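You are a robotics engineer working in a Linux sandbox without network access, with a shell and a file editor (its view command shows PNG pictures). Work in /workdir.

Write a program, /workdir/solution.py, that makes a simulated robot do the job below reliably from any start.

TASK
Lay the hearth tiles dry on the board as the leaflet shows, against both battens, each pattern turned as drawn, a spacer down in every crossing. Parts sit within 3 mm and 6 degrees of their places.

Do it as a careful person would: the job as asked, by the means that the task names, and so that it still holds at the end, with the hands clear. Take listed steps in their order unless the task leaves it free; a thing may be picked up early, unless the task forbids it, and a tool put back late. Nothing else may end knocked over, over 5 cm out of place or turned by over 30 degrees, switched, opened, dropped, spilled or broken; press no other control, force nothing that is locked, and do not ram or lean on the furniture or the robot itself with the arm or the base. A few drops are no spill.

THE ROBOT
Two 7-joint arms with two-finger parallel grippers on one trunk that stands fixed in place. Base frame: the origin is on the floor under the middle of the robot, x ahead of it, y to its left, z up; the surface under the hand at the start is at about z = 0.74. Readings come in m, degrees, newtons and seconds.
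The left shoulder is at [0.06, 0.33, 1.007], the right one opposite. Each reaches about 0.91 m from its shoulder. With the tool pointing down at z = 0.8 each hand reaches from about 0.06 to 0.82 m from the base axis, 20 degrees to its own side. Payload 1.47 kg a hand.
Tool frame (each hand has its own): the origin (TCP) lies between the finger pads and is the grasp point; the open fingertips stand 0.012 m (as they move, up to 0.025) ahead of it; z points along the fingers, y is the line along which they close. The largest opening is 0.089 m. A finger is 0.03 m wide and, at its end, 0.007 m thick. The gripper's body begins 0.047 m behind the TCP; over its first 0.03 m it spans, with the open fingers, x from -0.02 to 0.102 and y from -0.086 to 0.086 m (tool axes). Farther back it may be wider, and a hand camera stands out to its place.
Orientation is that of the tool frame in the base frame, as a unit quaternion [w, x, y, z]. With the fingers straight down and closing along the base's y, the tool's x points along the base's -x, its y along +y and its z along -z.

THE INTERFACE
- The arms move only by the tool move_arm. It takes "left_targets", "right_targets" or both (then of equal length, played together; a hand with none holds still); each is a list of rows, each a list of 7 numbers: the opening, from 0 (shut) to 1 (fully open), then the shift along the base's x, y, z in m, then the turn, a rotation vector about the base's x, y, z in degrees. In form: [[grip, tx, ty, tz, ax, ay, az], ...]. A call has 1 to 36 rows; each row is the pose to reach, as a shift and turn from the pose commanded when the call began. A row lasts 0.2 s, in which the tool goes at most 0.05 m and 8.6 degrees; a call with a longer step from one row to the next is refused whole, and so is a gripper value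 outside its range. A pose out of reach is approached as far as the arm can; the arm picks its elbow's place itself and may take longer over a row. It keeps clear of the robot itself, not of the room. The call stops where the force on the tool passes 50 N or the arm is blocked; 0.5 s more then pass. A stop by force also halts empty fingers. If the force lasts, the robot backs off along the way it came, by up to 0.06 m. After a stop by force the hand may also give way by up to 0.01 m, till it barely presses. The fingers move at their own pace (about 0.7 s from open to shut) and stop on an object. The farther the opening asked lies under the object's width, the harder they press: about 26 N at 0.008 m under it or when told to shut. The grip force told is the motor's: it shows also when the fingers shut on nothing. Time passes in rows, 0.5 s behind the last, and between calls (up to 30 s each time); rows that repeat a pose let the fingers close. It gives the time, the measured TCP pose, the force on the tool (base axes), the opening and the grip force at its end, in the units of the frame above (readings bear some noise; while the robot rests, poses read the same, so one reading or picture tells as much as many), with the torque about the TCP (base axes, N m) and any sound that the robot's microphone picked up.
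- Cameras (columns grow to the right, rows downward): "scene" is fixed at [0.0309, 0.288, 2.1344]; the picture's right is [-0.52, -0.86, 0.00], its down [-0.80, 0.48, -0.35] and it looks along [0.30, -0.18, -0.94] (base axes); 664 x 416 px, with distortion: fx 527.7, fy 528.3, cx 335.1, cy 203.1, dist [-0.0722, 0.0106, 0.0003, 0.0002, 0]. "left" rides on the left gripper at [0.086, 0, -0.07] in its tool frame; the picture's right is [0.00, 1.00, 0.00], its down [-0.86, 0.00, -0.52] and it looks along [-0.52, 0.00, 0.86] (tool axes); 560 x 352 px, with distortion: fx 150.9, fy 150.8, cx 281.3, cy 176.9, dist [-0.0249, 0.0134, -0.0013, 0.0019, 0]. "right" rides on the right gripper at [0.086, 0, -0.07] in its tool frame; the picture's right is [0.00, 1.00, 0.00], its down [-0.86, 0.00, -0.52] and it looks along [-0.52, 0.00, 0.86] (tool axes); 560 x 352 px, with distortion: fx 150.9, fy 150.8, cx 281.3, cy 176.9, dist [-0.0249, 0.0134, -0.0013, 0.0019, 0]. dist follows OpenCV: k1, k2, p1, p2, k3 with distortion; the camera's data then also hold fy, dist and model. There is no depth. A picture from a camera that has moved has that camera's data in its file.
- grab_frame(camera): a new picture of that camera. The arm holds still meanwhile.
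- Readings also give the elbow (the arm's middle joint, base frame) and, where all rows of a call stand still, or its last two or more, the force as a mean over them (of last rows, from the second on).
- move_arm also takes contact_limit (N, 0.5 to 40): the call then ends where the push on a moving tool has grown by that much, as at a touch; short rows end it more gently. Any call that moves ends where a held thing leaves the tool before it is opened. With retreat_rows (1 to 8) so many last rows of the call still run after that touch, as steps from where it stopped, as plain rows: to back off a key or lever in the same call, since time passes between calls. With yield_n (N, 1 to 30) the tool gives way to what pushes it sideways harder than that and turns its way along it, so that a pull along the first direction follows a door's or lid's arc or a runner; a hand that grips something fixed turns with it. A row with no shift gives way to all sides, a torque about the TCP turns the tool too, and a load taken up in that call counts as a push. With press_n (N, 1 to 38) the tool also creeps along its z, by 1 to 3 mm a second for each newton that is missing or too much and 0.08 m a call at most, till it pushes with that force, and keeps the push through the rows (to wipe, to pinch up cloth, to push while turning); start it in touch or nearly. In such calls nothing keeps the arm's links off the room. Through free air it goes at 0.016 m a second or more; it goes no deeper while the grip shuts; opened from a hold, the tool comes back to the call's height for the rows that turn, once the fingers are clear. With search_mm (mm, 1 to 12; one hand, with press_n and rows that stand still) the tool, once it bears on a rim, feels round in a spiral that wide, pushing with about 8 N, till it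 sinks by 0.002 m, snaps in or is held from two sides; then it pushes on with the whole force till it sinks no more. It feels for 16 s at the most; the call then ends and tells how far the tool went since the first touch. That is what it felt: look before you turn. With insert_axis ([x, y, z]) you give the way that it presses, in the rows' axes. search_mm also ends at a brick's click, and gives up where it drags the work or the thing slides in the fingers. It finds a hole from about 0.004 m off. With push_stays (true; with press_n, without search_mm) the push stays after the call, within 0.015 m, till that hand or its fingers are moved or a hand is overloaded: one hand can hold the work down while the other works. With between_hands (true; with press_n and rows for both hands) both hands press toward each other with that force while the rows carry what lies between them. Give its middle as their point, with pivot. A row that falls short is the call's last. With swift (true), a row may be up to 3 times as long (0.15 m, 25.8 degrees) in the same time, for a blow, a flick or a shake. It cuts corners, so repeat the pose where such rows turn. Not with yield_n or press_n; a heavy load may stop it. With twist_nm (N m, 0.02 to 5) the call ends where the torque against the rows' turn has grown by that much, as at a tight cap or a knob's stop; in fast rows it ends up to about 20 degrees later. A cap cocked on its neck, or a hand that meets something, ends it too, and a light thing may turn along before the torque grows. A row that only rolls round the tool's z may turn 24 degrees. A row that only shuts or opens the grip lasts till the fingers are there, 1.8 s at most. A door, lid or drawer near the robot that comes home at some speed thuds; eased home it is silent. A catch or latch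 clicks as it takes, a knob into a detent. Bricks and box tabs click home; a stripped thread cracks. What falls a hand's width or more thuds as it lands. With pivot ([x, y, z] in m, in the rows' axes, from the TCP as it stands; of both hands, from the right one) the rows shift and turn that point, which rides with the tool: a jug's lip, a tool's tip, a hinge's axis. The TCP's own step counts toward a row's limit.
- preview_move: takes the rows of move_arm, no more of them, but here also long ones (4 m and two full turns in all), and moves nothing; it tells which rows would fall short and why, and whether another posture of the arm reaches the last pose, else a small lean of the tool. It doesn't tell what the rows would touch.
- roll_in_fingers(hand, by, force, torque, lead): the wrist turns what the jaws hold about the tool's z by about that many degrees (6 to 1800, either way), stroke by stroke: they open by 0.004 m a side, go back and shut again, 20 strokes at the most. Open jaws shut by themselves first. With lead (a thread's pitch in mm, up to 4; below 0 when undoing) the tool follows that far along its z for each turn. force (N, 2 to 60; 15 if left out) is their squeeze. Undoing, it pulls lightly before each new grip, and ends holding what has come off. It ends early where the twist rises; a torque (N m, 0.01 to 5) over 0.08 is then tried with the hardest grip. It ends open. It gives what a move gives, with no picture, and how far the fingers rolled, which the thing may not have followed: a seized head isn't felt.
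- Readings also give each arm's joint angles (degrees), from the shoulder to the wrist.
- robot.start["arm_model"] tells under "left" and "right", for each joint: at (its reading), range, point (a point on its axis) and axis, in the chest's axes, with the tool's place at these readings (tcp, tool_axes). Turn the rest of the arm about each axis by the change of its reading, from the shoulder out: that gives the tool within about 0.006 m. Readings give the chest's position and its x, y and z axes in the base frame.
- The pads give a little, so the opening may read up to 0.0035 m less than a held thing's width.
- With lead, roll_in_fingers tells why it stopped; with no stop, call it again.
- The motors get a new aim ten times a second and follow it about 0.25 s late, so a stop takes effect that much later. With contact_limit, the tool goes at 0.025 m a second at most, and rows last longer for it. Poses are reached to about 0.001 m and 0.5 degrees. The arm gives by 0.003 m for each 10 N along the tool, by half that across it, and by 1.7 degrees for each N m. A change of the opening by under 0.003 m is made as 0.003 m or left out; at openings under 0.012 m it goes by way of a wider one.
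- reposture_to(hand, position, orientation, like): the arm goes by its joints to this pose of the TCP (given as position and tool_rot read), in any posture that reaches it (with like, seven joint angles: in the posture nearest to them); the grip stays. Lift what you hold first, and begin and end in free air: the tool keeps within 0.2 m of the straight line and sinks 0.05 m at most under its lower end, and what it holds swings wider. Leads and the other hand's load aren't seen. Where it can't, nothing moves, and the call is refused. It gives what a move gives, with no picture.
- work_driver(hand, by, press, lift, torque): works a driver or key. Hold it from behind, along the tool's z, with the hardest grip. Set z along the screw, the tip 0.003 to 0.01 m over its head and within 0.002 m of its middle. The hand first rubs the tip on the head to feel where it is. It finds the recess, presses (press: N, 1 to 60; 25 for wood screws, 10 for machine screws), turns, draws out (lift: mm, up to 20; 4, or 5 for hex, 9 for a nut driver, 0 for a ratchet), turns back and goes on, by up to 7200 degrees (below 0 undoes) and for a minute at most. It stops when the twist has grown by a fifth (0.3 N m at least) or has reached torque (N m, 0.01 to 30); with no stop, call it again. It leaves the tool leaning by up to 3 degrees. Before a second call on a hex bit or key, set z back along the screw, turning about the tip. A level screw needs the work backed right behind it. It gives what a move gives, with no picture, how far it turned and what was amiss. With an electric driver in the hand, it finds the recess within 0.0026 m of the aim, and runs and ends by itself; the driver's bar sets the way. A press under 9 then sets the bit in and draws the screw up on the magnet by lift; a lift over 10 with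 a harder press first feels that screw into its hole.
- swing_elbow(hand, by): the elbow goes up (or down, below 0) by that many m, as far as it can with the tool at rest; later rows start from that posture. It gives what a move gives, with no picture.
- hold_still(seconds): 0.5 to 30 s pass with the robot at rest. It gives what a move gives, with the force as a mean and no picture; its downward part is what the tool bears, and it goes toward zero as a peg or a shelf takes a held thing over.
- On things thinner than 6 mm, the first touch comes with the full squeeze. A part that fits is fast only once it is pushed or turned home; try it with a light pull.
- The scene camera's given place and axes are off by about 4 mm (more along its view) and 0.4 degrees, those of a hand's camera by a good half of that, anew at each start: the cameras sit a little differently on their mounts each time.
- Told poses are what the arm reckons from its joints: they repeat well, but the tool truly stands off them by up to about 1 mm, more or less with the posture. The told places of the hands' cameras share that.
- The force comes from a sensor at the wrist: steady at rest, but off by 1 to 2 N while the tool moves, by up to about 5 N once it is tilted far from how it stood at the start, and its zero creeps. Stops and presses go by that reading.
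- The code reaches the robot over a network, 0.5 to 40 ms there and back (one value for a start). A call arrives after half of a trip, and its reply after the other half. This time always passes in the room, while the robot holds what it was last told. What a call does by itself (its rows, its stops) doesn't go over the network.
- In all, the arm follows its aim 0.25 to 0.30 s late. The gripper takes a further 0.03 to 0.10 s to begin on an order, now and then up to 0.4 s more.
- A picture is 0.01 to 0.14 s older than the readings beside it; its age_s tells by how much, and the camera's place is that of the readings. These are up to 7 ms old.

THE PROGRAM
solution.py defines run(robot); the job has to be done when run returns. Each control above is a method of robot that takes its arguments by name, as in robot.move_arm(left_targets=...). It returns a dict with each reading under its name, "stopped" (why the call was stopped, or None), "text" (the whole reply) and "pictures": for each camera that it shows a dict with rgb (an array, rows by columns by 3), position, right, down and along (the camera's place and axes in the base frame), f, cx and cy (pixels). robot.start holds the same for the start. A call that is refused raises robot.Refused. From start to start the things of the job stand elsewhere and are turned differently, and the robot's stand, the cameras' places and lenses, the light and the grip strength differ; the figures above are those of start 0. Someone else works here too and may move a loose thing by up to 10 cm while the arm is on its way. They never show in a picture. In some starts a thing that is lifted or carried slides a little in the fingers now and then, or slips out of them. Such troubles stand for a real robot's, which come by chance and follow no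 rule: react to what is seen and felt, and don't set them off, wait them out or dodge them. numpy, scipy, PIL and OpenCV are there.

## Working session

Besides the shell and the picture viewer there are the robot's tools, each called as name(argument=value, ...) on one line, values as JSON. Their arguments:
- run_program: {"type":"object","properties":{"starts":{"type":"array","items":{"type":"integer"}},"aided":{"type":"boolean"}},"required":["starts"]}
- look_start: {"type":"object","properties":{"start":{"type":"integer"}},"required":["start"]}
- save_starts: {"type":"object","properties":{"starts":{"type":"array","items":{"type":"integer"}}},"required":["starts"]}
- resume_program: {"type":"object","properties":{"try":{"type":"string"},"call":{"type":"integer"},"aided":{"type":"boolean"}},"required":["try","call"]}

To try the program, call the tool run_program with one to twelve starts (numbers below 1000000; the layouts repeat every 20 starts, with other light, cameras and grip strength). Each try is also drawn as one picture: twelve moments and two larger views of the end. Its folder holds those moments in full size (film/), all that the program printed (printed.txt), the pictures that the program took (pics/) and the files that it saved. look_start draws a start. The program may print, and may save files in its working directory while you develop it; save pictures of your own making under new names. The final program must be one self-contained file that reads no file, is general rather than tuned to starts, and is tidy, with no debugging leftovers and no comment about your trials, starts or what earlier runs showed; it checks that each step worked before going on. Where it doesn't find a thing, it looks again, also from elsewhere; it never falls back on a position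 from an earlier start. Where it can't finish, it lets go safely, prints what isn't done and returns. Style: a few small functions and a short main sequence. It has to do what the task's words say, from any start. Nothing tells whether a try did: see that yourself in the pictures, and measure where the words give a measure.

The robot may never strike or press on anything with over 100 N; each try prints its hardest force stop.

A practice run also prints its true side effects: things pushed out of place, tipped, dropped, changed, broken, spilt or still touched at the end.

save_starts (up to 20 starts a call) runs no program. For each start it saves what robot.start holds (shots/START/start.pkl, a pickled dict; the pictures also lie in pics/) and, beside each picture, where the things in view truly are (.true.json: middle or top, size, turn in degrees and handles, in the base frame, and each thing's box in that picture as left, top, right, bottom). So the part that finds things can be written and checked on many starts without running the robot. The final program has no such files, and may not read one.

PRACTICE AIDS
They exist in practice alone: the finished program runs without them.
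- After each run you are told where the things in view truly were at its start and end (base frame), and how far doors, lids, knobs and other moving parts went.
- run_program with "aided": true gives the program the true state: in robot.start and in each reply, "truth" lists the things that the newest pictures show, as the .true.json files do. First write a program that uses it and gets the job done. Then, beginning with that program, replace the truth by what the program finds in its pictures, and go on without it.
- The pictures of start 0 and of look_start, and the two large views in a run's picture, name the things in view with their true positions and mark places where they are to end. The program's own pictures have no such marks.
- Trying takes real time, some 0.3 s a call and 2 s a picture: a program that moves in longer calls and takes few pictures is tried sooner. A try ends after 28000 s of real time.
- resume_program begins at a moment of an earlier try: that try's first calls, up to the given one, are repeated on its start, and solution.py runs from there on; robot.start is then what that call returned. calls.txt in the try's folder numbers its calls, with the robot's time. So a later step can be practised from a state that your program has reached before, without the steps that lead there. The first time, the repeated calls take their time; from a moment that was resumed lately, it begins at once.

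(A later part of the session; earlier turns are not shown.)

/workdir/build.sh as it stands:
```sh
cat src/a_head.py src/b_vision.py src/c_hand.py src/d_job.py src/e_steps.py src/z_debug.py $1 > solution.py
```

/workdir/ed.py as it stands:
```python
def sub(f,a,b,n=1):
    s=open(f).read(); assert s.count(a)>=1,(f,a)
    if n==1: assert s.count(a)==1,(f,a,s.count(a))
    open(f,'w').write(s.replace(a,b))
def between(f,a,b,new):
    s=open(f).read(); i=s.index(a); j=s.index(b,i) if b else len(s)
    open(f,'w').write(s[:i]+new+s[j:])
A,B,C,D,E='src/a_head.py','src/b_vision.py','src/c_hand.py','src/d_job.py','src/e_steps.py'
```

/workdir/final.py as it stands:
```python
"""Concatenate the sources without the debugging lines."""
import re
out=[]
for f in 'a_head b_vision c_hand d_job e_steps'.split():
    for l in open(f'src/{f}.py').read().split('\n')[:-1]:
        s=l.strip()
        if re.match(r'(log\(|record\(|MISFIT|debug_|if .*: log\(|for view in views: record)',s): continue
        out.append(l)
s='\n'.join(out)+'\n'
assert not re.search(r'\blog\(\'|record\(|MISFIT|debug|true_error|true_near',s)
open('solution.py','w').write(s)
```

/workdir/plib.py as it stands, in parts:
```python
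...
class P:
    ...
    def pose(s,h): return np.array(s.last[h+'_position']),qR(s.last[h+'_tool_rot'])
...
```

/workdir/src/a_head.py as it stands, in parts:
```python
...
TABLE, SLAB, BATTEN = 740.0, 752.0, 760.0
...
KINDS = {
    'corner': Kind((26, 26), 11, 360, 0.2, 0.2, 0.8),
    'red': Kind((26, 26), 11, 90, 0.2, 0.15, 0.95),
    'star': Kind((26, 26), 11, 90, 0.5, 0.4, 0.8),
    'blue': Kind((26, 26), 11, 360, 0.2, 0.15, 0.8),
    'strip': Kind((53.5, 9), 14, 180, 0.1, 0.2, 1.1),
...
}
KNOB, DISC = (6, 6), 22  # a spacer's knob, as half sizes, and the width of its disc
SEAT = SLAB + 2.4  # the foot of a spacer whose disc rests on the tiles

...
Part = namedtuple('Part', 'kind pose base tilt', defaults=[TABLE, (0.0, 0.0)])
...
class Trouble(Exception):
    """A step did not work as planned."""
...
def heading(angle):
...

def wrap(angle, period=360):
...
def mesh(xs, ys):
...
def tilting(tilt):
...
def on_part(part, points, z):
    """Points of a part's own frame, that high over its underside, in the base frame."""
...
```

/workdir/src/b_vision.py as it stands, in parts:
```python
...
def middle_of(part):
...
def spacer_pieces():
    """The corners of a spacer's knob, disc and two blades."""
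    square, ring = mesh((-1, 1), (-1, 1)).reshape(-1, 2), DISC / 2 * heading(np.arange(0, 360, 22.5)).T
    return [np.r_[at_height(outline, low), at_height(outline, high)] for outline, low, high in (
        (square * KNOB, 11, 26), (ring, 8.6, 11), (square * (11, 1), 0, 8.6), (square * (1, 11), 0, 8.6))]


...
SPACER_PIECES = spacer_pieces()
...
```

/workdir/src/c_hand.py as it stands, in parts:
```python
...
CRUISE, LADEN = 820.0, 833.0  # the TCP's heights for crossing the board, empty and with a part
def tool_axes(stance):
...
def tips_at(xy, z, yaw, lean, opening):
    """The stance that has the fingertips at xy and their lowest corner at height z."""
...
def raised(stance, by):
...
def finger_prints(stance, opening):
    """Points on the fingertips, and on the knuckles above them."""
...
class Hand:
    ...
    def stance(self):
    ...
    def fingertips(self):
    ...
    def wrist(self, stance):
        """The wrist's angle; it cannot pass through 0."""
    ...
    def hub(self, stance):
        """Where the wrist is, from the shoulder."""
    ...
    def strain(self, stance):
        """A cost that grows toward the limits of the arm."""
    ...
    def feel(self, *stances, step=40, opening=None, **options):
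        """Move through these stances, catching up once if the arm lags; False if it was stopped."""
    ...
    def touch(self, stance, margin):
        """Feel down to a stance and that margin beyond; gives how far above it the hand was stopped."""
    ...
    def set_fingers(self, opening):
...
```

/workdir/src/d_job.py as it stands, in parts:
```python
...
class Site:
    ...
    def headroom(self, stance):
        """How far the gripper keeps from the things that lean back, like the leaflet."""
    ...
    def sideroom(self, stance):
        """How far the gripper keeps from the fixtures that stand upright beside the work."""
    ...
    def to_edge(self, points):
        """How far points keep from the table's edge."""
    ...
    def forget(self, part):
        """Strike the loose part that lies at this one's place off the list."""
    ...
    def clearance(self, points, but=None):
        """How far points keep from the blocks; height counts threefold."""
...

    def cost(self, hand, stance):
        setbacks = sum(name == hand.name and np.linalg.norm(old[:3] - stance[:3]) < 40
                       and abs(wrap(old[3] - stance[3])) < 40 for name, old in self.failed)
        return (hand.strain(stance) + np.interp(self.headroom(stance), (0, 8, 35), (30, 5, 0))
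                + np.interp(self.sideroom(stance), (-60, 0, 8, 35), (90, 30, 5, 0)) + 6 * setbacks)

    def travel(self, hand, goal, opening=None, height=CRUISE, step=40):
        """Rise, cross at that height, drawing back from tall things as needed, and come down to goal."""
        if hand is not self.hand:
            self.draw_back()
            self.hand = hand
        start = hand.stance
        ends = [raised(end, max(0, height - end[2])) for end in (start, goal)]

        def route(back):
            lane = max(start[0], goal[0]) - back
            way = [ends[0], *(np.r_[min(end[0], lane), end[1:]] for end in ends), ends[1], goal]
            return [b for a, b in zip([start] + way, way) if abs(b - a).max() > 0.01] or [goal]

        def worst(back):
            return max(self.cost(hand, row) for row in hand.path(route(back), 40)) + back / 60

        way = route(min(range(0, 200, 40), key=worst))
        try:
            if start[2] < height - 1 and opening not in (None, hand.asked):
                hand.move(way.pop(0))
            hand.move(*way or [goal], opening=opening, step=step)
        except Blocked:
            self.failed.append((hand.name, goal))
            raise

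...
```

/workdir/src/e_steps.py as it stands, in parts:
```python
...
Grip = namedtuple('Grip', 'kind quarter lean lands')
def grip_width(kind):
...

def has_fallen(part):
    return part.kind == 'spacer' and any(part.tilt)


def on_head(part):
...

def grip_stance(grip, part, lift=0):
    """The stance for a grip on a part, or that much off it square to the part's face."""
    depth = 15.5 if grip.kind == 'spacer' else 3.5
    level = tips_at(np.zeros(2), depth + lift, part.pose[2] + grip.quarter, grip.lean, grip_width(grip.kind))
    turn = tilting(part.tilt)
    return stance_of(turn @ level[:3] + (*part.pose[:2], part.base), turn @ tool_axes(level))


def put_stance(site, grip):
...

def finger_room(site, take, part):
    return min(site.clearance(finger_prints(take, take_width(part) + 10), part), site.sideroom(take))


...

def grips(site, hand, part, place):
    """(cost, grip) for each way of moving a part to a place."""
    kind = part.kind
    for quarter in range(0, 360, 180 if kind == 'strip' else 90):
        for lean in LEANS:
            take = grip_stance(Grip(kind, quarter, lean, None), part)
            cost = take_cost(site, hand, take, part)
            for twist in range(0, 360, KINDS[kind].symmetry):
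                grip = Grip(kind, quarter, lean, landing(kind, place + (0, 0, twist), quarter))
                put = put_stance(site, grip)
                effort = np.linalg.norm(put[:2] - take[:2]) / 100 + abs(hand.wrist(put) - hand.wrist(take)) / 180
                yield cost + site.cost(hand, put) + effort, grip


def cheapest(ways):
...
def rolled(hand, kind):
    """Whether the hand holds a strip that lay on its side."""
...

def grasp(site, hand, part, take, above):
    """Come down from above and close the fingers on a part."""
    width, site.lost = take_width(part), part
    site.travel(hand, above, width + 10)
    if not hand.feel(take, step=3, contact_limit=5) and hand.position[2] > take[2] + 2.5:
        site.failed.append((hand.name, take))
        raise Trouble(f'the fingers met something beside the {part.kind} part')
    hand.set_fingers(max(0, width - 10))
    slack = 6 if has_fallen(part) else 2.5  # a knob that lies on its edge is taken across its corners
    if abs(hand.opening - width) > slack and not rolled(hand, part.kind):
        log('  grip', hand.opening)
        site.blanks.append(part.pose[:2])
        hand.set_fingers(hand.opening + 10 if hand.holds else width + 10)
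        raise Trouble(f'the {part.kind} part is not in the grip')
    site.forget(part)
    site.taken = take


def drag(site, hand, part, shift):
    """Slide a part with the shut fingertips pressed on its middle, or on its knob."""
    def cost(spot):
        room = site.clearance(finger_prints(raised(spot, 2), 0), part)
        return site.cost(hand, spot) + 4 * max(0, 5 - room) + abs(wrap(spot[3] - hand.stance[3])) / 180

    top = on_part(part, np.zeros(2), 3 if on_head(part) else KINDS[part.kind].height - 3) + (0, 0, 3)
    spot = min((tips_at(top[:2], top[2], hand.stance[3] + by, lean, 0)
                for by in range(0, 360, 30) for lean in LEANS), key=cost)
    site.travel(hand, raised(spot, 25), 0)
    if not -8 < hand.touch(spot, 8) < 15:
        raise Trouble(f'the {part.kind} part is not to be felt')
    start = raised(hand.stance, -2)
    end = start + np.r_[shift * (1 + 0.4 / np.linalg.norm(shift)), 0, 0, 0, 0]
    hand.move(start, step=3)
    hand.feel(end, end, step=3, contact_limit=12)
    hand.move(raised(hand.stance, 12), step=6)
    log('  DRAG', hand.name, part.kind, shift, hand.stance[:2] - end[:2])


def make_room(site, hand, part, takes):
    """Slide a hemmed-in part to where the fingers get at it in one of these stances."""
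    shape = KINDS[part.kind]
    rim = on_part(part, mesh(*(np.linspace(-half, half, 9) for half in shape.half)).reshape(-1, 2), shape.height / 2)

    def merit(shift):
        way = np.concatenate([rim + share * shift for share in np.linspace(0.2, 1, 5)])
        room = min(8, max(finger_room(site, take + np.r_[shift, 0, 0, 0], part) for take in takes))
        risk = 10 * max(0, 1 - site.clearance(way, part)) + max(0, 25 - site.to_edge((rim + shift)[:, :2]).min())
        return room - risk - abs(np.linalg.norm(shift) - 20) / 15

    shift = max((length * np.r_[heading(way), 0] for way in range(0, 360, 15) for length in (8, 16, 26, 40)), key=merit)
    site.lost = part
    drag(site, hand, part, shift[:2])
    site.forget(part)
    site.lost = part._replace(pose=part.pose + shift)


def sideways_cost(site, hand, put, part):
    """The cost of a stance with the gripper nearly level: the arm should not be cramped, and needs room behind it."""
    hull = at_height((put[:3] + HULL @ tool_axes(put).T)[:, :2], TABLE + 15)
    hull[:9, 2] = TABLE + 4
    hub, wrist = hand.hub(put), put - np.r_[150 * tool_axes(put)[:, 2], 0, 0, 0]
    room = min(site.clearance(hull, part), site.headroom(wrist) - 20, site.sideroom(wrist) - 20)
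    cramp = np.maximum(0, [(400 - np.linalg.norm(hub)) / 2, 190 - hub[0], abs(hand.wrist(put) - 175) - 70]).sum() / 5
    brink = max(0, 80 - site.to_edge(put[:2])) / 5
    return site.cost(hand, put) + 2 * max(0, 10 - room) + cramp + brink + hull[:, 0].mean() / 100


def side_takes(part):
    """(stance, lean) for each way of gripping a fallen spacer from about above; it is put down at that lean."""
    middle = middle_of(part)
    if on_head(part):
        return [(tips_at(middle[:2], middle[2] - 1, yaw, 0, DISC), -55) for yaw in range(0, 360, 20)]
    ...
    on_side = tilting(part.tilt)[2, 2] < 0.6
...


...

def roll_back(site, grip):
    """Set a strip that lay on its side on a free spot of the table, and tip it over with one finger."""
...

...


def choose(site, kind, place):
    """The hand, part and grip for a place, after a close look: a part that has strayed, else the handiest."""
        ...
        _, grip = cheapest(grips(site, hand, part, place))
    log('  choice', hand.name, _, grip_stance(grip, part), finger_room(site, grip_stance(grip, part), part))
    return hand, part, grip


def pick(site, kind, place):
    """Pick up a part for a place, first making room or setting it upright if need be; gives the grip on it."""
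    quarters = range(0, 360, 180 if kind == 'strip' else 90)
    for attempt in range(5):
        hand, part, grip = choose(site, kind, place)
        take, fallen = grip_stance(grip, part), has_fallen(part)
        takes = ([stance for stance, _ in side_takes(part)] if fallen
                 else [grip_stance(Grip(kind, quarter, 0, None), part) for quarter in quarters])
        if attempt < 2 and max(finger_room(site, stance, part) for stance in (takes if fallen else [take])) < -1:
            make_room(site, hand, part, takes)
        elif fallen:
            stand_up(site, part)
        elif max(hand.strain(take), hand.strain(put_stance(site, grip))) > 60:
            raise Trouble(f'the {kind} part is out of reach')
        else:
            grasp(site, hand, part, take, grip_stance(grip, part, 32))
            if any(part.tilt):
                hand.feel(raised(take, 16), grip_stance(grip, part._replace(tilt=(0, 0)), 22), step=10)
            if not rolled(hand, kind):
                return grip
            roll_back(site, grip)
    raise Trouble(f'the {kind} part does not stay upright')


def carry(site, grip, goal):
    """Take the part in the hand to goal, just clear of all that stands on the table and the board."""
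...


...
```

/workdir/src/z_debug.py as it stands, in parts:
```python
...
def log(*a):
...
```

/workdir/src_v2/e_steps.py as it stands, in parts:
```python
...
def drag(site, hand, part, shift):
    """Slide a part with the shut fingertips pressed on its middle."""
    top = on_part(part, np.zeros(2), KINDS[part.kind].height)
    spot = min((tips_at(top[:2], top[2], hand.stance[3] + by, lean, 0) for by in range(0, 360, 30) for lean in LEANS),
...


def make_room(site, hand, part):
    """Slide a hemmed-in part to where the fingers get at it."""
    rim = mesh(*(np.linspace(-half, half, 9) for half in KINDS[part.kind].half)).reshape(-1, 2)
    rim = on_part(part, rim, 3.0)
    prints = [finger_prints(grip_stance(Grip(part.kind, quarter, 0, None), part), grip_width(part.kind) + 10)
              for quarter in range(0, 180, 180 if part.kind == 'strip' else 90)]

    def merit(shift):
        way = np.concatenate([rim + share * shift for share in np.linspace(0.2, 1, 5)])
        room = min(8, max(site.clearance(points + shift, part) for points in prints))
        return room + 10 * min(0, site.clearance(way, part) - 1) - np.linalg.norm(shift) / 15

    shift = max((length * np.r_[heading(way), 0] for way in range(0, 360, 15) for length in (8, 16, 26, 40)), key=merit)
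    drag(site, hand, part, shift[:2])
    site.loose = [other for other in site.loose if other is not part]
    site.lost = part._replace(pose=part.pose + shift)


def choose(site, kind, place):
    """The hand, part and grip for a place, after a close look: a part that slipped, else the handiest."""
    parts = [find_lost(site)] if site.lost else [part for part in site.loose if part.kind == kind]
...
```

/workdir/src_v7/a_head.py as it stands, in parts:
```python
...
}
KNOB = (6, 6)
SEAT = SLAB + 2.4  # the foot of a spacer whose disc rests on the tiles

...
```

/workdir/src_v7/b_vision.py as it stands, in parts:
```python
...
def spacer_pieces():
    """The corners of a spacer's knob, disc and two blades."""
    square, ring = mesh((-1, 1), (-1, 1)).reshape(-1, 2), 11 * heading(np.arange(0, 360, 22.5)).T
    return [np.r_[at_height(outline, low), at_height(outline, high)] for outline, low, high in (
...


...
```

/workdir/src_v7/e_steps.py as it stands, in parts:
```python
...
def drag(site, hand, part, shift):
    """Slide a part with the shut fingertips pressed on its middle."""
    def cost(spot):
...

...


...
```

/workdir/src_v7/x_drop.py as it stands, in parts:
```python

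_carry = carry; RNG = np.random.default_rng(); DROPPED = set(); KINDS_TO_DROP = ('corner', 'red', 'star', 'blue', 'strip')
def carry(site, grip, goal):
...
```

```bash
cd /workdir; for s in 85 93 89 86; do echo == $s; grep -h "  table" runs/062*$s/log.txt | head -2 | cut -c1-120; sed -n '/ROUND 0/,$p' runs/062*$s/log.txt | grep -v "CHECK\|LAID\|SEATED\|insert 0\|survey\|gauge\|  board \|choice\|crossing\|residuals\|find_board\|ROUND\|UNFOLD\|DROPPED" | grep -v "lies.*, [0-5])\]" | cut -c1-110 | sed 's/ \[\]$//; s/  */ /g; s/ \[[0-9. -]*775.5.*//; s/stood \([^ ]* [^ ]*\) .*/stood \1/'; done
```

```text
== 85
[16]   table (array([555.11, 126.8 ,  89.88]), array([590.97, 338.39])) [83.56] 43.46
[90]   table (array([553.9 , 126.16,  89.33]), array([590.49, 341.25])) [88.84] 42.39
[358] lies [(0.11, [466.0, -304.0, 751.0], 2, 177)]
[364] lies [(0.11, [467.0, -304.0, 752.0], 1, 178)]
[364] STAND UP right
[372] stood -12.06 20.80
[381] lies [(0.15, [471.0, -308.0, 749.0], 208, 97)]
[381] STAND UP right [ 474.04 -289.94 769.64 -99.48 8.98 -0. ] -70 7.97
[386] stood 1.20 17.30
[434] lies [(0.7, [339.0, -174.0, 784.0], 262, 133)]
[440] lies [(0.13, [326.0, -192.0, 749.0], 139, 114)]
[446] lies [(0.1, [326.0, -192.0, 748.0], 54, 109)]
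[446] STAND UP right [ 344.94 -204.54 770.09 146. 21.28 -0. ] -70 4.20
[451] stood 2.00 12.00
[473] lies [(0.1, [334.0, -194.0, 749.0], 42, 108)]
[478] DRAG right spacer [-8. 13.86] [ 0.14 -0.16]
[485] lies [(0.09, [328.0, -188.0, 749.0], 51, 108)]
[485] STAND UP right [ 345.2 -203.27 769.98 138.26 20.06 0. ] -70 1.97
[490] stood 2.50 12.00
[526] lies [(0.13, [356.0, -342.0, 750.0], 396, 101)]
[526] STAND UP right [ 334.6 -357.2 770.51 34.77 30.51 -0. ] -70 4.20
[532] stood 1.30 12.00
[568] lies [(0.23, [248.0, -152.0, 750.0], 153, 67)]
[574] lies [(0.1, [247.0, -151.0, 748.0], 172, 112)]
[579] DRAG right spacer [ -0. -16.] [-0.07 0.11]
[588] lies [(0.1, [239.0, -169.0, 748.0], 146, 112)]
[588] STAND UP right [ 252.14 -149.89 770.27 -124.62 23.56 0. ] -70 4.20
[593] stood 2.00 12.00
== 93
[16]   table (array([557.  , 185.44,  89.73]), array([532.08, 339.48])) [83.34] 16.73
[90]   table (array([550.61, 197.59,  89.49]), array([519.51, 337.48])) [88.64] 17.47
[443] lies [(0.12, [430.0, 218.0, 749.0], 132, 110)]
[449] lies [(0.07, [431.0, 218.0, 749.0], 129, 106)]
[449] STAND UP left [ 447.35 232.08 769.8 -139.13 18.35 -0. ] -70 4.20
[454] stood 3.70 12.00
[548] lies [(0.09, [519.0, -111.0, 749.0], 171, 104)]
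[554] lies [(0.08, [520.0, -111.0, 749.0], -8, 251)]
[559] DRAG left spacer [-18.38 -18.38] [-0.17 0.03]
[566] lies [(0.09, [523.0, -115.0, 749.0], 179, 106)]
[571] DRAG left spacer [-11.31 -11.31] [0.18 0.29]
[578] lies [(0.08, [517.0, -129.0, 749.0], 178, 108)]
[578] STAND UP right [ 518.53 -106.27 769.99 -93.92 20.15 0. ] -70 4.20
[585] stood 2.10 12.40
[623] lies [(0.13, [412.0, -269.0, 749.0], 9, 147)]
[630] lies [(0.07, [414.0, -270.0, 749.0], 51, 109)]
[630] STAND UP right [ 432.35 -283.09 770.04 143.57 20.66 0. ] -70 4.20
[637] stood 5.20 12.00
== 89
[16]   table (array([550.43, 216.62,  89.79]), array([501.03, 339.19])) [89.54] 51.00
[90]   table (array([554., 208.,  90.]), array([510., 340.])) [86.] 44.00
[344] lies [(0.1, [304.0, 63.0, 749.0], 239, 107)]
[344] STAND UP left [285.46 73.92 769.85 -30.66 18.79 -0. ] -70 2.61
[350] SHORT left [ -5.58 -21.19 0.1 ] [34.1, -50.8, -71.0, 180.6, -121.5, 21.9, 69.4]
[353] stood 4.70 12.00
[417] lies [(0.12, [389.0, 288.0, 752.0], -17, 183)]
[423] lies [(0.09, [389.0, 288.0, 752.0], -14, 181)]
[423] STAND UP left [388.52 288.28 776.03 40. 0. 0. ] -55 32.17 [434.37 296.57 779.96 100. -55. 
[429] stood -12.76 22.10
[438] lies [(0.08, [441.0, 283.0, 748.0], 348, 104)]
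[438] STAND UP left [441.38 262.08 769.52 92.02 16.03 0. ] -70 4.20
[444] stood 3.00 12.00
[469] lies [(0.12, [301.0, 200.0, 750.0], 223, 100)]
[469] STAND UP left [301.7 226.26 770.5 -91.27 29.62 -0. ] -70 1.00
[473] grip 0.00
[474] TROUBLE the spacer part is not in the grip
[481] lies [(0.2, [303.0, 195.0, 750.0], 1, 149)]
[481] STAND UP left [302.54 195.13 773.62 160. 0. 0. ] -55 10.09 [434.37 296.57 779.96 100. -55. 
[487] stood -13.36 27.20
[496] lies [(0.09, [438.0, 278.0, 748.0], 105, 110)]
[496] STAND UP left [ 460.47 283.32 770.13 -166.05 21.75 0. ] -70 4.20
[501] stood 2.10 12.00
[566] lies [(0.08, [477.0, 126.0, 762.0], 224, 108)]
[566] STAND UP left [461.68 142.43 782.11 -47.45 20.49 0. ] -70 4.46
[571] stood 1.70 12.00
[622] lies [(0.12, [314.0, -21.0, 750.0], 265, 100)]
[628] lies [(0.17, [314.0, -22.0, 750.0], 64, 101)]
[628] STAND UP right [333.57 -27.04 769.3 164.51 12.76 -0. ] -70 4.50
[633] grip 2.00
[634] TROUBLE the spacer part is not in the grip
[641] lies [(0.07, [308.0, 1.0, 749.0], 112, 99)]
[648] DRAG left spacer [16. 0.] [-0.14 0.28]
[655] lies [(0.07, [309.0, 2.0, 749.0], 112, 99)]
[655] STAND UP right [333.4 -7.89 770.5 157.94 29.15 0. ] -70 -0.41
[660] grip 0.00
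[661] TROUBLE the spacer part is not in the grip
[668] lies [(0.07, [308.0, 4.0, 749.0], 108, 98)]
[668] STAND UP right [303.07 -7.52 777.91 -35.52 -39.18 -26.46] -70 0.88
[672] grip 0.00
[673] TROUBLE the spacer part is not in the grip
[681] lies [(0.07, [317.0, 11.0, 749.0], 25, 107)]
[681] STAND UP right [327.04 -8.7 769.83 116.57 18.56 -0. ] -70 1.34
[688] stood 2.60 12.00
== 86
[16]   table (array([554.36, 196.98,  89.46]), array([520.05, 340.64])) [88.15] 19.41
[90]   table (array([553.14, 197.44,  89.74]), array([520.07, 338.56])) [86.3] 20.91
[336] lies [(0.1, [425.0, -37.0, 761.0], 275, 115)]
[341] DRAG left spacer [16. 0.] [-0.01 0.33]
[348] lies [(0.11, [442.0, -44.0, 762.0], 361, 106)]
[348] STAND UP right [419.58 -45.16 782.31 3.81 18.46 -0. ] -70 5.68
[355] stood 1.90 11.80
[378] lies [(0.1, [292.0, 120.0, 752.0], 26, 182)]
[384] lies [(0.07, [292.0, 120.0, 753.0], 13, 181)]
[384] STAND UP left [292.36 120.14 776.5 100. 0. 0. ] -55 9.64 [527.56 246.09 779.96 120. -55. 
[392] stood -13.26 20.70
[401] lies [(0.08, [537.0, 235.0, 748.0], 36, 107)]
[401] STAND UP left [547.85 216.02 769.84 118.2 18.7 0. ] -70 4.20
[406] stood 2.50 11.80
[428] lies [(0.13, [299.0, -28.0, 748.0], 119, 107)]
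[434] lies [(0.08, [300.0, -28.0, 748.0], 121, 109)]
[434] STAND UP right [ 324.5 -13.5 770.26 -149.44 38.63 -0. ] -70 -0.93
[440] grip 2.20
[441] TROUBLE the spacer part is not in the grip
[448] lies [(0.06, [299.0, -28.0, 749.0], 120, 107)]
[455] DRAG left spacer [15.45 4.14] [-0.43 0.45]
[462] lies [(0.07, [300.0, -28.0, 749.0], 121, 107)]
[462] STAND UP right [ 324.38 -13. 770.33 -148.97 37.49 0. ] -70 -0.75
[467] grip 1.50
[468] TROUBLE the spacer part is not in the grip
[475] lies [(0.06, [298.0, -28.0, 749.0], 104, 106)]
[482] DRAG left spacer [-25.11 -6.73] [0.32 0.03]
[489] lies [(0.07, [277.0, -33.0, 749.0], 107, 108)]
[493] SHORT left [ 2.44 -0.76 2. ] [49.7, 25.1, 5.8, 115.4, 6.7, 57.9, -159.0]
[495] SHORT left [-1.79 1.53 -3.19] [49.4, 23.8, 6.3, 116.1, 7.1, 58.8, -159.1]
[496] DRAG left spacer [ -4.14 -15.45] [-0.07 -0.19]
[505] lies [(0.08, [275.0, -32.0, 749.0], 97, 110)]
[505] STAND UP right [ 297.78 -29.26 770.13 -172.13 21.72 -0. ] -70 -4.30
[509] TROUBLE the fingers met something beside the spacer part
[516] lies [(0.06, [274.0, -33.0, 749.0], 100, 106)]
[523] DRAG left spacer [ -8. -13.86] [-0.11 -0.25]
[530] lies [(0.09, [270.0, -32.0, 749.0], 91, 109)]
[535] DRAG left spacer [ -8. -13.86] [ 0.51 -0.02]
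[542] lies [(0.09, [268.0, -30.0, 749.0], 87, 110)]
[542] STAND UP left [291.56 -32.2 770.17 174.05 22.24 -0. ] -70 -4.05
[547] stood 3.50 11.80
[600] lies [(0.17, [300.0, -100.0, 754.0], 160, 96)]
[607] DRAG right spacer [ 10.35 -38.64] [-0.14 0.02]
[614] lies [(0.1, [298.0, -122.0, 749.0], 20, 104)]
[619] DRAG right spacer [28.28 28.28] [-0.62 -0.23]
[626] lies [(0.11, [285.0, -128.0, 750.0], 24, 110)]
[632] lies [(0.09, [284.0, -128.0, 750.0], 20, 110)]
[632] STAND UP right [ 294.2 -149.41 770.17 114.81 22.25 0. ] -70 -14.39
[634] TROUBLE the fingers met something beside the spacer part
[641] lies [(0.07, [284.0, -129.0, 750.0], 17, 104)]
[646] DRAG right spacer [-22.52 13. ] [-0.2 -0. ]
[653] lies [(0.04, [307.0, -77.0, 750.0], 257, 107)]
[659] lies [(0.08, [307.0, -78.0, 749.0], 260, 107)]
[666] DRAG left spacer [13. 22.52] [-0.25 0.25]
[673] lies [(0.11, [311.0, -61.0, 749.0], 358, 108)]
[673] STAND UP right [288.89 -58.98 769.94 -6.14 19.67 -0. ] -70 -3.20
[680] stood 1.40 11.80
[702] lies [(0.12, [395.0, 192.0, 748.0], 277, 113)]
[709] DRAG left spacer [-11.31 11.31] [-0.42 0.27]
[716] lies [(0.1, [395.0, 191.0, 749.0], 277, 110)]
[721] DRAG left spacer [-11.31 11.31] [-0.37 -0.1 ]
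[728] lies [(0.1, [395.0, 191.0, 750.0], 278, 111)]
[728] STAND UP left [372.17 186.7 770.19 11.19 22.51 -0. ] -70 -7.78
[730] TROUBLE the fingers met something beside the spacer part
[737] lies [(0.09, [395.0, 192.0, 750.0], 277, 104)]
[742] DRAG left spacer [18.38 18.38] [-0.22 -0.22]
[749] lies [(0.08, [400.0, 199.0, 749.0], 309, 96)]
[749] STAND UP right [381.47 200.75 769.9 -4.79 8.37 -0. ] -70 0.26
[753] TROUBLE the fingers met something beside the spacer part
[760] lies [(0.09, [399.0, 199.0, 749.0], 308, 100)]
[760] STAND UP left [379.09 200.8 769. -5.12 12.44 -0. ] -70 -0.06
[764] TROUBLE the fingers met something beside the spacer part
[771] lies [(0.07, [400.0, 199.0, 750.0], 313, 98)]
[771] STAND UP right [380.99 200.44 769.68 -4.44 9.81 -0. ] -70 -0.07
[775] TROUBLE the fingers met something beside the spacer part
[782] lies [(0.09, [399.0, 199.0, 750.0], 220, 99)]
[782] STAND UP left [379.67 200.4 769.38 -3.44 10.86 0. ] -70 -0.29
[786] TROUBLE the fingers met something beside the spacer part
[793] lies [(0.07, [399.0, 199.0, 750.0], 311, 98)]
[793] STAND UP right [380.49 200.45 770.01 -4.25 10.4 -0. ] -70 -0.09
[797] TROUBLE the fingers met something beside the spacer part
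[804] lies [(0.09, [399.0, 199.0, 750.0], 218, 100)]
[804] STAND UP left [379.05 200.72 769.03 -4.7 12.07 0. ] -70 -0.09
[808] TROUBLE the fingers met something beside the spacer part
[815] lies [(0.07, [400.0, 199.0, 750.0], 222, 99)]
[815] STAND UP right [380.76 200.72 769.59 -4.78 10.55 -0. ] -70 0.17
[819] TROUBLE the fingers met something beside the spacer part
[826] lies [(0.09, [399.0, 199.0, 750.0], 220, 100)]
[826] STAND UP left [379.3 200.75 769.24 -4.58 11.87 -0. ] -70 -0.03
[830] TROUBLE the fingers met something beside the spacer part
[837] lies [(0.07, [400.0, 199.0, 750.0], 223, 99)]
[837] STAND UP right [380.6 200.59 769.66 -4.43 10.61 -0. ] -70 0.05
[841] TROUBLE the fingers met something beside the spacer part
```

```bash
cd /workdir && cat > /tmp/e5.py <<'EOF'
from ed import *
between(E,'def has_fallen(part):','def grip_stance(','')
between(E,'def finger_room(','def grips(','''def finger_room(site, take, part, width):
    return min(site.clearance(finger_prints(take, width + 10), part), site.sideroom(take))


def take_cost(site, hand, take, part, width):
    return site.cost(hand, take) + np.interp(finger_room(site, take, part, width), (-5, 1, 4, 10), (40, 10, 2, 0))


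''')
sub(E,'cost = take_cost(site, hand, take, part)\n','cost = take_cost(site, hand, take, part, grip_width(kind))\n')
between(E,'def grasp(','def drag(','''def grasp(site, hand, part, take, above, width, slack=2.5):
    """Come down from above and close the fingers on a part, which is to read as that wide."""
    site.lost = part
    site.travel(hand, above, width + 10)
    if not hand.feel(take, step=3, contact_limit=5) and hand.position[2] > take[2] + 2.5:
        site.failed.append((hand.name, take))
        raise Trouble(f'the fingers met something beside the {part.kind} part')
    hand.set_fingers(max(2, width - slack - 7.5))
    if abs(hand.opening - width) > slack and not rolled(hand, part.kind):
        log('  grip', hand.opening)
        site.failed.append((hand.name, take))
        site.blanks.append(part.pose[:2])
        hand.set_fingers(hand.opening + 10 if hand.holds else width + 10)
        raise Trouble(f'the {part.kind} part is not in the grip')
    site.forget(part)
    site.taken = take


''')
sub(E,'"""Slide a part with the shut fingertips pressed on its middle, or on its knob."""','"""Slide a part with the shut fingertips pressed on its middle."""')
sub(E,'''on_part(part, np.zeros(2), 3 if on_head(part) else KINDS[part.kind].height - 3) + (0, 0, 3)''','''on_part(part, np.zeros(2), KINDS[part.kind].height)''')
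between(E,'def make_room(','def sideways_cost(','''def make_room(site, hand, part):
    """Slide a hemmed-in tile or strip to where the fingers get at it."""
    shape, width = KINDS[part.kind], grip_width(part.kind)
    rim = on_part(part, mesh(*(np.linspace(-half, half, 9) for half in shape.half)).reshape(-1, 2), shape.height / 2)
    takes = [grip_stance(Grip(part.kind, quarter, 0, None), part) for quarter in quarters(part.kind)]

    def merit(shift):
        way = np.concatenate([rim + share * shift for share in np.linspace(0.2, 1, 5)])
        room = min(8, max(finger_room(site, take + np.r_[shift, 0, 0, 0], part, width) for take in takes))
        risk = 10 * max(0, 1 - site.clearance(way, part)) + max(0, 25 - site.to_edge((rim + shift)[:, :2]).min())
        return room - risk - abs(np.linalg.norm(shift) - 20) / 15

    shift = max((length * np.r_[heading(way), 0] for way in range(0, 360, 15) for length in (8, 16, 26, 40)), key=merit)
    site.lost = part
    drag(site, hand, part, shift[:2])
    site.forget(part)
    site.lost = part._replace(pose=part.pose + shift)


''')
sub(E,'''def grip_stance(grip, part, lift=0):''','''def quarters(kind):
    """The turns of the hand, from a part's yaw, at which it can be gripped."""
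    return range(0, 360, 180 if kind == 'strip' else 90)


def grip_stance(grip, part, lift=0):''')
sub(E,"    for quarter in range(0, 360, 180 if kind == 'strip' else 90):\n","    for quarter in quarters(kind):\n")
between(E,'def side_takes(','def roll_back(','''def knob_takes(part):
    """The ways of taking a fallen spacer by its knob, each as stance, width and the lean that stands it up."""
    ground = max(TABLE, min(on_part(part, piece[:, :2], piece[:, 2])[:, 2].min() for piece in SPACER_PIECES))
    on_side = tilting(part.tilt)[2, 2] < 0.6
    if on_side:  # however it has rolled, the fingers are to close level
        part = part._replace(pose=np.r_[part.pose[:2], np.degrees(np.arctan2(part.tilt[1], part.tilt[0]))])
    for quarter in quarters('spacer'):
        for lean in (20, 0, -20, -45, -70, -88):
            take = grip_stance(Grip('spacer', quarter, lean, None), part)
            if tool_axes(take)[2, 2] < -0.89:
                rise = max(-3 if on_side else 1.5, ground + 1.4 - finger_prints(take, 22)[:, 2].min())
                yield raised(take, rise), 12, max(lean, -70)


def pinches(part):
    """The ways of pinching a spacer from above, however it lies; one on its head is put down leaning, to tip over."""
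    depth, width = (4, 28) if any(part.tilt) else (-2.5, 14)
    middle, lean = middle_of(part), -55 if tilting(part.tilt)[2, 2] < -0.7 else 0
    return [(tips_at(middle[:2] + ahead * heading(yaw), middle[2] - depth, yaw, 0, width), width, lean)
            for yaw in range(0, 360, 20) for ahead in (0, -8, 8)]


def rescue(site, part):
    """Move a fallen or hemmed-in spacer to a free spot of the table, standing it up if its knob can be got at."""
    ways = [(0, *way) for way in knob_takes(part) if any(part.tilt)]
    ways += [(9 + np.linalg.norm(way[0][:2] - middle_of(part)[:2]) / 4, *way) for way in pinches(part)]
    _, hand, take, width, lean = cheapest((extra + take_cost(site, hand, take, part, width), hand, take, width, lean)
                                          for hand in site.hands for extra, take, width, lean in ways)
    puts = [tips_at(spot, TABLE + 15.5, yaw, lean, 12) for spot in site.spots for yaw in range(0, 360, 20)]
    put = min(puts, key=lambda put: sideways_cost(site, hand, put, part) + np.linalg.norm(put[:2] - take[:2]) / 100)
    log('  STAND UP', hand.name, width, lean, finger_room(site, take, part, width), _, '|', take, put, sideways_cost(site, hand, put, part), hand.wrist(put), hand.hub(put))
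    grasp(site, hand, part, take, raised(take, 30), width, slack=0.6 * width)
    site.travel(hand, raised(put, 20), height=LADEN, step=20)
    hand.touch(put, 13)
    log('  stood', hand.position[2] - put[2], hand.opening, hand.joints)
    hand.set_fingers(hand.opening + 20)
    site.taken, site.lost, hand.tangled = None, Part('spacer', np.r_[hand.fingertips()[:2], 0]), True


''')
sub(E,"finger_room(site, grip_stance(grip, part), part))","finger_room(site, grip_stance(grip, part), part, grip_width(kind)))")
between(E,'def pick(','def carry(','''def pick(site, kind, place):
    """Pick up a part for a place, first making room or setting it upright if need be; gives the grip on it."""
    for attempt in range(5):
        hand, part, grip = choose(site, kind, place)
        take, width = grip_stance(grip, part), grip_width(kind)
        hemmed_in = attempt < 2 and finger_room(site, take, part, width) < 4 * site.setbacks(hand, take) - 1
        if kind == 'spacer' and (hemmed_in or any(part.tilt)):
            rescue(site, part)
        elif hemmed_in:
            make_room(site, hand, part)
        elif max(hand.strain(take), hand.strain(put_stance(site, grip))) > 60:
            raise Trouble(f'the {kind} part is out of reach')
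        else:
            grasp(site, hand, part, take, grip_stance(grip, part, 32), width)
            if any(part.tilt):
                hand.feel(raised(take, 16), grip_stance(grip, part._replace(tilt=(0, 0)), 22), step=10)
            if not rolled(hand, kind):
                return grip
            roll_back(site, grip)
    raise Trouble(f'the {kind} part does not stay upright')


''')
sub(A,"KNOB, DISC = (6, 6), 22  # a spacer's knob, as half sizes, and the width of its disc\n","KNOB = (6, 6)\n")
sub(B,"DISC / 2 * heading(np.arange(0, 360, 22.5)).T","11 * heading(np.arange(0, 360, 22.5)).T")
between(D,'    def cost(self, hand, stance):','    def travel(','''    def setbacks(self, hand, stance):
        """How often a hand has failed at about this stance."""
        return sum(name == hand.name and np.linalg.norm(old[:3] - stance[:3]) < 40
                   and abs(wrap(old[3] - stance[3])) < 40 for name, old in self.failed)

    def cost(self, hand, stance):
        return (hand.strain(stance) + np.interp(self.headroom(stance), (0, 8, 35), (30, 5, 0))
                + np.interp(self.sideroom(stance), (-60, 0, 8, 35), (90, 30, 5, 0)) + 6 * self.setbacks(hand, stance))

''')
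EOF
PYTHONPATH=. python /tmp/e5.py; python final.py; python lint.py; sh build.sh src/x_spin.py; grep -n "stand_up\|side_takes\|on_head\|has_fallen\|take_width" src/*.py
```

```text
(no output)
```

```bash
cd /workdir && cat > sp.sh <<'EOF'
for d in runs/$1_*; do echo == $d; sed -n '/ROUND 0/,$p' $d/log.txt | grep -v "CHECK\|LAID\|SEATED\|insert 0\|survey\|gauge\|  board \|choice\|crossing\|residuals\|find_board\|ROUND [0-9]\|UNFOLD\|DROPPED\|  table" | grep -v "lies.*, [0-5])\]" | cut -c1-110 | sed 's/ \[\]$//; s/  */ /g; s/ |.*//; s/stood \([^ ]* [^ ]*\) .*/stood \1/; s/\.0//g' | awk '/lies/{l=$0; next} /STAND/{printf "%s %s", l, $0; l=""; next} {print $0}'; done
EOF
```

```text
(no output)
```

run_program(starts=[86,89,84])

```text
start 86: the program ran to its end; ended at 1216 s after 622 calls; force stops 0; side effects: none; picture: runs/063_start86/film.png
truly, at the start (base frame, m): tile layout board middle [0.481, 0.037, 0.75], turned -95.0 degrees; black and red corner tile middle [0.493, 0.328, 0.745], turned 85.0 degrees; plain red tile middle [0.38, 0.293, 0.745], turned -95.0 degrees; plain red tile middle [0.352, -0.249, 0.745], turned -116.0 degrees; black and red corner tile middle [0.318, -0.158, 0.745], turned -154.0 degrees; beige star tile middle [0.597, -0.247, 0.745], turned -179.0 degrees; blue half rosette tile middle [0.538, 0.226, 0.745], turned -86.0 degrees; blue half rosette tile middle [0.43, -0.155, 0.745], turned 5.0 degrees; beige star tile middle [0.356, 0.393, 0.745], turned -5.0 degrees; black and red corner tile middle [0.467, 0.249, 0.745], turned -94.0 degrees; plain red tile middle [0.625, 0.255, 0.745], turned 114.0 degrees; plain red tile middle [0.505, -0.255, 0.745], turned -96.0 degrees; black and red corner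 tile middle [0.535, -0.172, 0.745], turned 4.0 degrees; green tile spacer middle [0.245, 0.181, 0.753], turned -79.0 degrees; green tile spacer middle [0.291, 0.157, 0.753], turned -6.0 degrees; green tile spacer middle [0.32, 0.071, 0.753], turned -18.0 degrees
truly, at the end (base frame, m): tile layout board middle [0.481, 0.037, 0.75], turned -95.0 degrees; black and red corner tile middle [0.493, 0.328, 0.745], turned 85.0 degrees; plain red tile middle [0.38, 0.293, 0.745], turned -95.0 degrees; plain red tile middle [0.352, -0.249, 0.745], turned -116.0 degrees; black and red corner tile middle [0.318, -0.158, 0.745], turned -154.0 degrees; beige star tile middle [0.484, -0.047, 0.758], turned 175.0 degrees; blue half rosette tile middle [0.493, 0.062, 0.758], turned -95.0 degrees; blue half rosette tile middle [0.489, 0.008, 0.758], turned 85.0 degrees; beige star tile middle [0.498, 0.117, 0.758], turned -5.0 degrees; black and red corner tile middle [0.554, 0.112, 0.758], turned -95.0 degrees; plain red tile middle [0.549, 0.057, 0.758], turned 85.0 degrees; plain red tile middle [0.544, 0.003, 0.758], turned -95.0 degrees; black and red corner tile middle [0.539, -0.053, 0.758], turned 175.0 degrees; green tile spacer middle [0.245, 0.181, 0.753], turned -79.0 degrees; green tile spacer middle [0.291, 0.157, 0.753], turned -6.0 degrees; green tile spacer middle [0.31, -0.075, 0.75], turned -43.0 degrees

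start 89: the program ran to its end; ended at 1089 s after 544 calls; force stops 0; side effects: none; picture: runs/063_start89/film.png
truly, at the start (base frame, m): tile layout board middle [0.464, 0.09, 0.75], turned -86.0 degrees; black and red corner tile middle [0.484, 0.352, 0.745], turned -88.0 degrees; plain red tile middle [0.34, 0.304, 0.745], turned -32.0 degrees; plain red tile middle [0.383, -0.185, 0.745], turned 3.0 degrees; black and red corner tile middle [0.363, -0.094, 0.745], turned -79.0 degrees; beige star tile middle [0.606, -0.186, 0.745], turned 27.0 degrees; blue half rosette tile middle [0.584, 0.302, 0.745], turned -88.0 degrees; blue half rosette tile middle [0.481, -0.105, 0.745], turned -88.0 degrees; beige star tile middle [0.374, 0.44, 0.745], turned 25.0 degrees; black and red corner tile middle [0.44, 0.275, 0.745], turned -90.0 degrees; plain red tile middle [0.71, 0.346, 0.745], turned -12.0 degrees; plain red tile middle [0.513, -0.187, 0.745], turned -112.0 degrees; black and red corner tile middle [0.594, -0.096, 0.745], turned -4.0 degrees; green tile spacer middle [0.308, 0.206, 0.753], turned 4.0 degrees; green tile spacer middle [0.265, 0.198, 0.753], turned -89.0 degrees; green tile spacer middle [0.282, 0.028, 0.753], turned -147.0 degrees
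truly, at the end (base frame, m): tile layout board middle [0.515, 0.091, 0.75], turned -86.0 degrees; black and red corner tile middle [0.484, 0.352, 0.745], turned -88.0 degrees; plain red tile middle [0.579, 0.122, 0.758], turned -86.0 degrees; plain red tile middle [0.383, -0.185, 0.745], turned 3.0 degrees; black and red corner tile middle [0.586, 0.013, 0.758], turned -176.0 degrees; beige star tile middle [0.531, 0.009, 0.758], turned 94.0 degrees; blue half rosette tile middle [0.529, 0.063, 0.758], turned 94.0 degrees; blue half rosette tile middle [0.524, 0.119, 0.758], turned -86.0 degrees; beige star tile middle [0.52, 0.173, 0.758], turned 4.0 degrees; black and red corner tile middle [0.576, 0.177, 0.758], turned -86.0 degrees; plain red tile middle [0.71, 0.346, 0.745], turned -12.0 degrees; plain red tile middle [0.583, 0.068, 0.758], turned -86.0 degrees; black and red corner tile middle [0.594, -0.096, 0.745], turned -4.0 degrees; green tile spacer middle [0.578, 0.074, 0.777], turned 8.0 degrees; green tile spacer middle [0.265, 0.198, 0.753], turned -89.0 degrees; black border strip middle [0.55, 0.459, 0.747], turned -49.0 degrees

start 84: the program ran to its end; ended at 1454 s after 724 calls; force stops 0; side effects: hearth spacer3 on the floor; picture: runs/063_start84/film.png
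truly, at the start (base frame, m): tile layout board middle [0.585, -0.06, 0.75], turned -86.0 degrees; black and red corner tile middle [0.551, 0.265, 0.745], turned -23.0 degrees; plain red tile middle [0.465, 0.173, 0.745], turned -4.0 degrees; plain red tile middle [0.483, -0.334, 0.745], turned -113.0 degrees; black and red corner tile middle [0.467, -0.246, 0.745], turned -2.0 degrees; beige star tile middle [0.794, -0.383, 0.745], turned 20.0 degrees; blue half rosette tile middle [0.65, 0.155, 0.745], turned -115.0 degrees; blue half rosette tile middle [0.573, -0.293, 0.745], turned -5.0 degrees; beige star tile middle [0.453, 0.286, 0.745], turned 179.0 degrees; black and red corner tile middle [0.545, 0.157, 0.745], turned -82.0 degrees; plain red tile middle [0.661, 0.317, 0.745], turned -70.0 degrees; plain red tile middle [0.684, -0.356, 0.745], turned 144.0 degrees; black and red corner tile middle [0.685, -0.259, 0.745], turned -6.0 degrees; green tile spacer middle [0.427, 0.099, 0.753], turned -80.0 degrees; green tile spacer middle [0.355, 0.03, 0.753], turned 42.0 degrees; green tile spacer middle [0.35, -0.024, 0.753], turned -93.0 degrees
truly, at the end (base frame, m): tile layout board middle [0.585, -0.06, 0.75], turned -86.0 degrees; black and red corner tile middle [0.551, 0.265, 0.745], turned -23.0 degrees; plain red tile middle [0.465, 0.173, 0.745], turned -4.0 degrees; plain red tile middle [0.653, -0.083, 0.758], turned -86.0 degrees; black and red corner tile middle [0.467, -0.246, 0.745], turned -2.0 degrees; beige star tile middle [0.602, -0.142, 0.758], turned 94.0 degrees; blue half rosette tile middle [0.595, -0.033, 0.758], turned -85.0 degrees; blue half rosette tile middle [0.598, -0.087, 0.758], turned 94.0 degrees; beige star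 tile middle [0.59, 0.022, 0.758], turned -176.0 degrees; black and red corner tile middle [0.644, 0.026, 0.758], turned -86.0 degrees; plain red tile middle [0.661, 0.317, 0.745], turned -70.0 degrees; plain red tile middle [0.649, -0.029, 0.758], turned -176.0 degrees; black and red corner tile middle [0.657, -0.138, 0.758], turned -176.0 degrees; green tile spacer middle [0.515, -0.26, 0.749], turned 78.0 degrees; green tile spacer middle [0.355, 0.03, 0.753], turned 42.0 degrees; green tile spacer middle [0.35, -0.024, 0.753], turned -93.0 degrees
```

```bash
cd /workdir; sh sp.sh 063
```

```text
== runs/063_start84
[347] lies [(05, [595, -220, 749], 51, 107)] [347] STAND UP right 12 -70 4.20 63[352] stood 3.30 11.90
[367] SOUND ['heard: thud']
[410] TROUBLE the spacer part is not to be seen where it was
[481] lies [(07, [515, -33, 762], 74, 107)] [481] STAND UP right 12 -70 5.42 5.27[486] stood 3.80 11.90
[546] lies [(08, [359, -3, 749], 283, 108)] [546] STAND UP right 28 0 67 10.31[552] stood -11.20 31.10
[563] lies [(0.11, [485, -334, 748], 322, 110)] [563] STAND UP right 12 -70 4.20 6.26[569] stood 1.80 11.90
[620] lies [(07, [439, 87, 750], 10, 109)] [620] STAND UP left 28 0 13.92 90[628] stood -10.80 22.40
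[637] lies [(08, [456, 284, 749], 30, 108)] [637] STAND UP left 12 -70 4.20 5.95[642] stood 0.70 11.90
[673] lies [(08, [373, -43, 749], 201, 106)] [673] STAND UP right 28 0 6.72 109[682] stood -11.40 220
[693] lies [(07, [484, -333, 749], 29, 106)] [693] STAND UP right 12 -70 4.20 5.60[698] stood 2.80 11.90
[701] STILL WOUND right [-133.9, 61.1, 135.4, 143.4, -38.2, 89.1, -98.5]
[717] ALL ROUNDS
== runs/063_start86
[354] lies [(08, [422, -155, 749], 4, 107)] [354] STAND UP right 12 -70 4.20 5.83[364] stood 1.70 11.80
[429] lies [(08, [382, -144, 749], 213, 96)] [429] STAND UP right 28 0 13.33 90[437] stood -110 20.70
[446] lies [(07, [432, -154, 749], 26, 99)] [446] STAND UP right 12 -70 4.20 4.23[451] stood 0.10 16.30
[473] lies [(08, [350, 91, 749], 334, 106)] [473] STAND UP left 28 0 85 11.65[481] stood -11.30 31.10
[490] lies [(08, [432, -146, 749], 50, 108)] [490] STAND UP right 12 -70 4.20 61[498] stood 2.20 11.80
[510] grip 1.90
[511] TROUBLE the spacer part is not in the grip
[615] ALL ROUNDS
== runs/063_start89
[513] lies [(0.1, [465, -93, 749], 266, 100)] [513] STAND UP right 12 -70 4.20 4.30[520] stood 0.20 16.80
[538] ALL ROUNDS
```

```bash
cd /workdir && sed -i 's/; s\/\\.0\/\/g//' sp.sh; awk -F'[][]' '$2>=358 && $2<=440' runs/063*84/log.txt | cut -c1-170; echo; awk -F'[][]' '$2>=498 && $2<=526' runs/063*86/log.txt | cut -c1-170
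```

```text
[361]   lies [(0.09, [572.0, -295.0, 752.0], -30, 3)] []
[361]   choice right 3.01 [ 571.56 -295.38  779.83  149.94   -0.     -0.  ] 44.65
[367] SOUND ['heard: thud']
[368]   DROPPED at [   1.75 -311.55]
[368] ROUND 3
[374]   lies [(0.91, [351.0, -23.0, 753.0], 0, 5)] []
[380]   lies [(0.98, [350.0, -23.0, 747.0], 327, 152)] []
[386]   lies [(0.99, [354.0, 27.0, 749.0], -12, 40)] []
[392]   lies [(0.92, [427.0, 99.0, 748.0], -16, 171)] []
[398]   lies [(0.99, [357.0, 30.0, 749.0], 30, 5)] []
[404]   lies [(0.77, [350.0, -24.0, 755.0], 87, 3)] []
[410]   lies [(0.94, [352.0, -25.0, 751.0], 3, 10)] []
[410] TROUBLE the spacer part is not to be seen where it was
[432]   find_board [0.23]
[432]   table (array([606., 151.,  90.]), array([567., 292.])) [-14.] 22.00
[432] survey [668.9   54.77 274.23] {'corner': 2, 'red': 2, 'star': 0, 'blue': 0, 'strip': 2, 'spacer': 5} [(array([-77., 454.]), array([188., 338.]))]
[434]   choice left 2.30 [426.96  97.37 781.    98.91  -0.    -0.  ] 25.82

[498]   stood 2.20 11.80 [15.9, 35.7, -25.4, 127.0, 74.4, 89.2, -164.2]
[500]   UNFOLD right [8.0, -41.6, -21.2, 145.9, -14.3, 74.2, -124.3]
[507]   lies [(0.07, [432.0, -160.0, 753.0], 7, 1)] []
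[507]   choice right 4.26 [ 432.14 -160.5   780.64  -83.27   -0.     -0.  ] 47.07
[510]   grip 1.90
[511] TROUBLE the spacer part is not in the grip
[518]   lies [(0.1, [418.0, -239.0, 753.0], 4, 2)] []
[524]   lies [(0.07, [419.0, -240.0, 752.0], 6, 1)] []
[524]   choice right 5.11 [ 419.03 -239.76  780.26   96.09   -0.     -0.  ] 14.05
```

```bash
cd /workdir && sed "s/KINDS_TO_DROP = ('corner', 'red', 'star', 'blue', 'strip')/KINDS_TO_DROP = tuple(KINDS)/" src/x_drop.py > src/x_drop2.py && sh build.sh src/x_drop2.py
```

```text
(no output)
```

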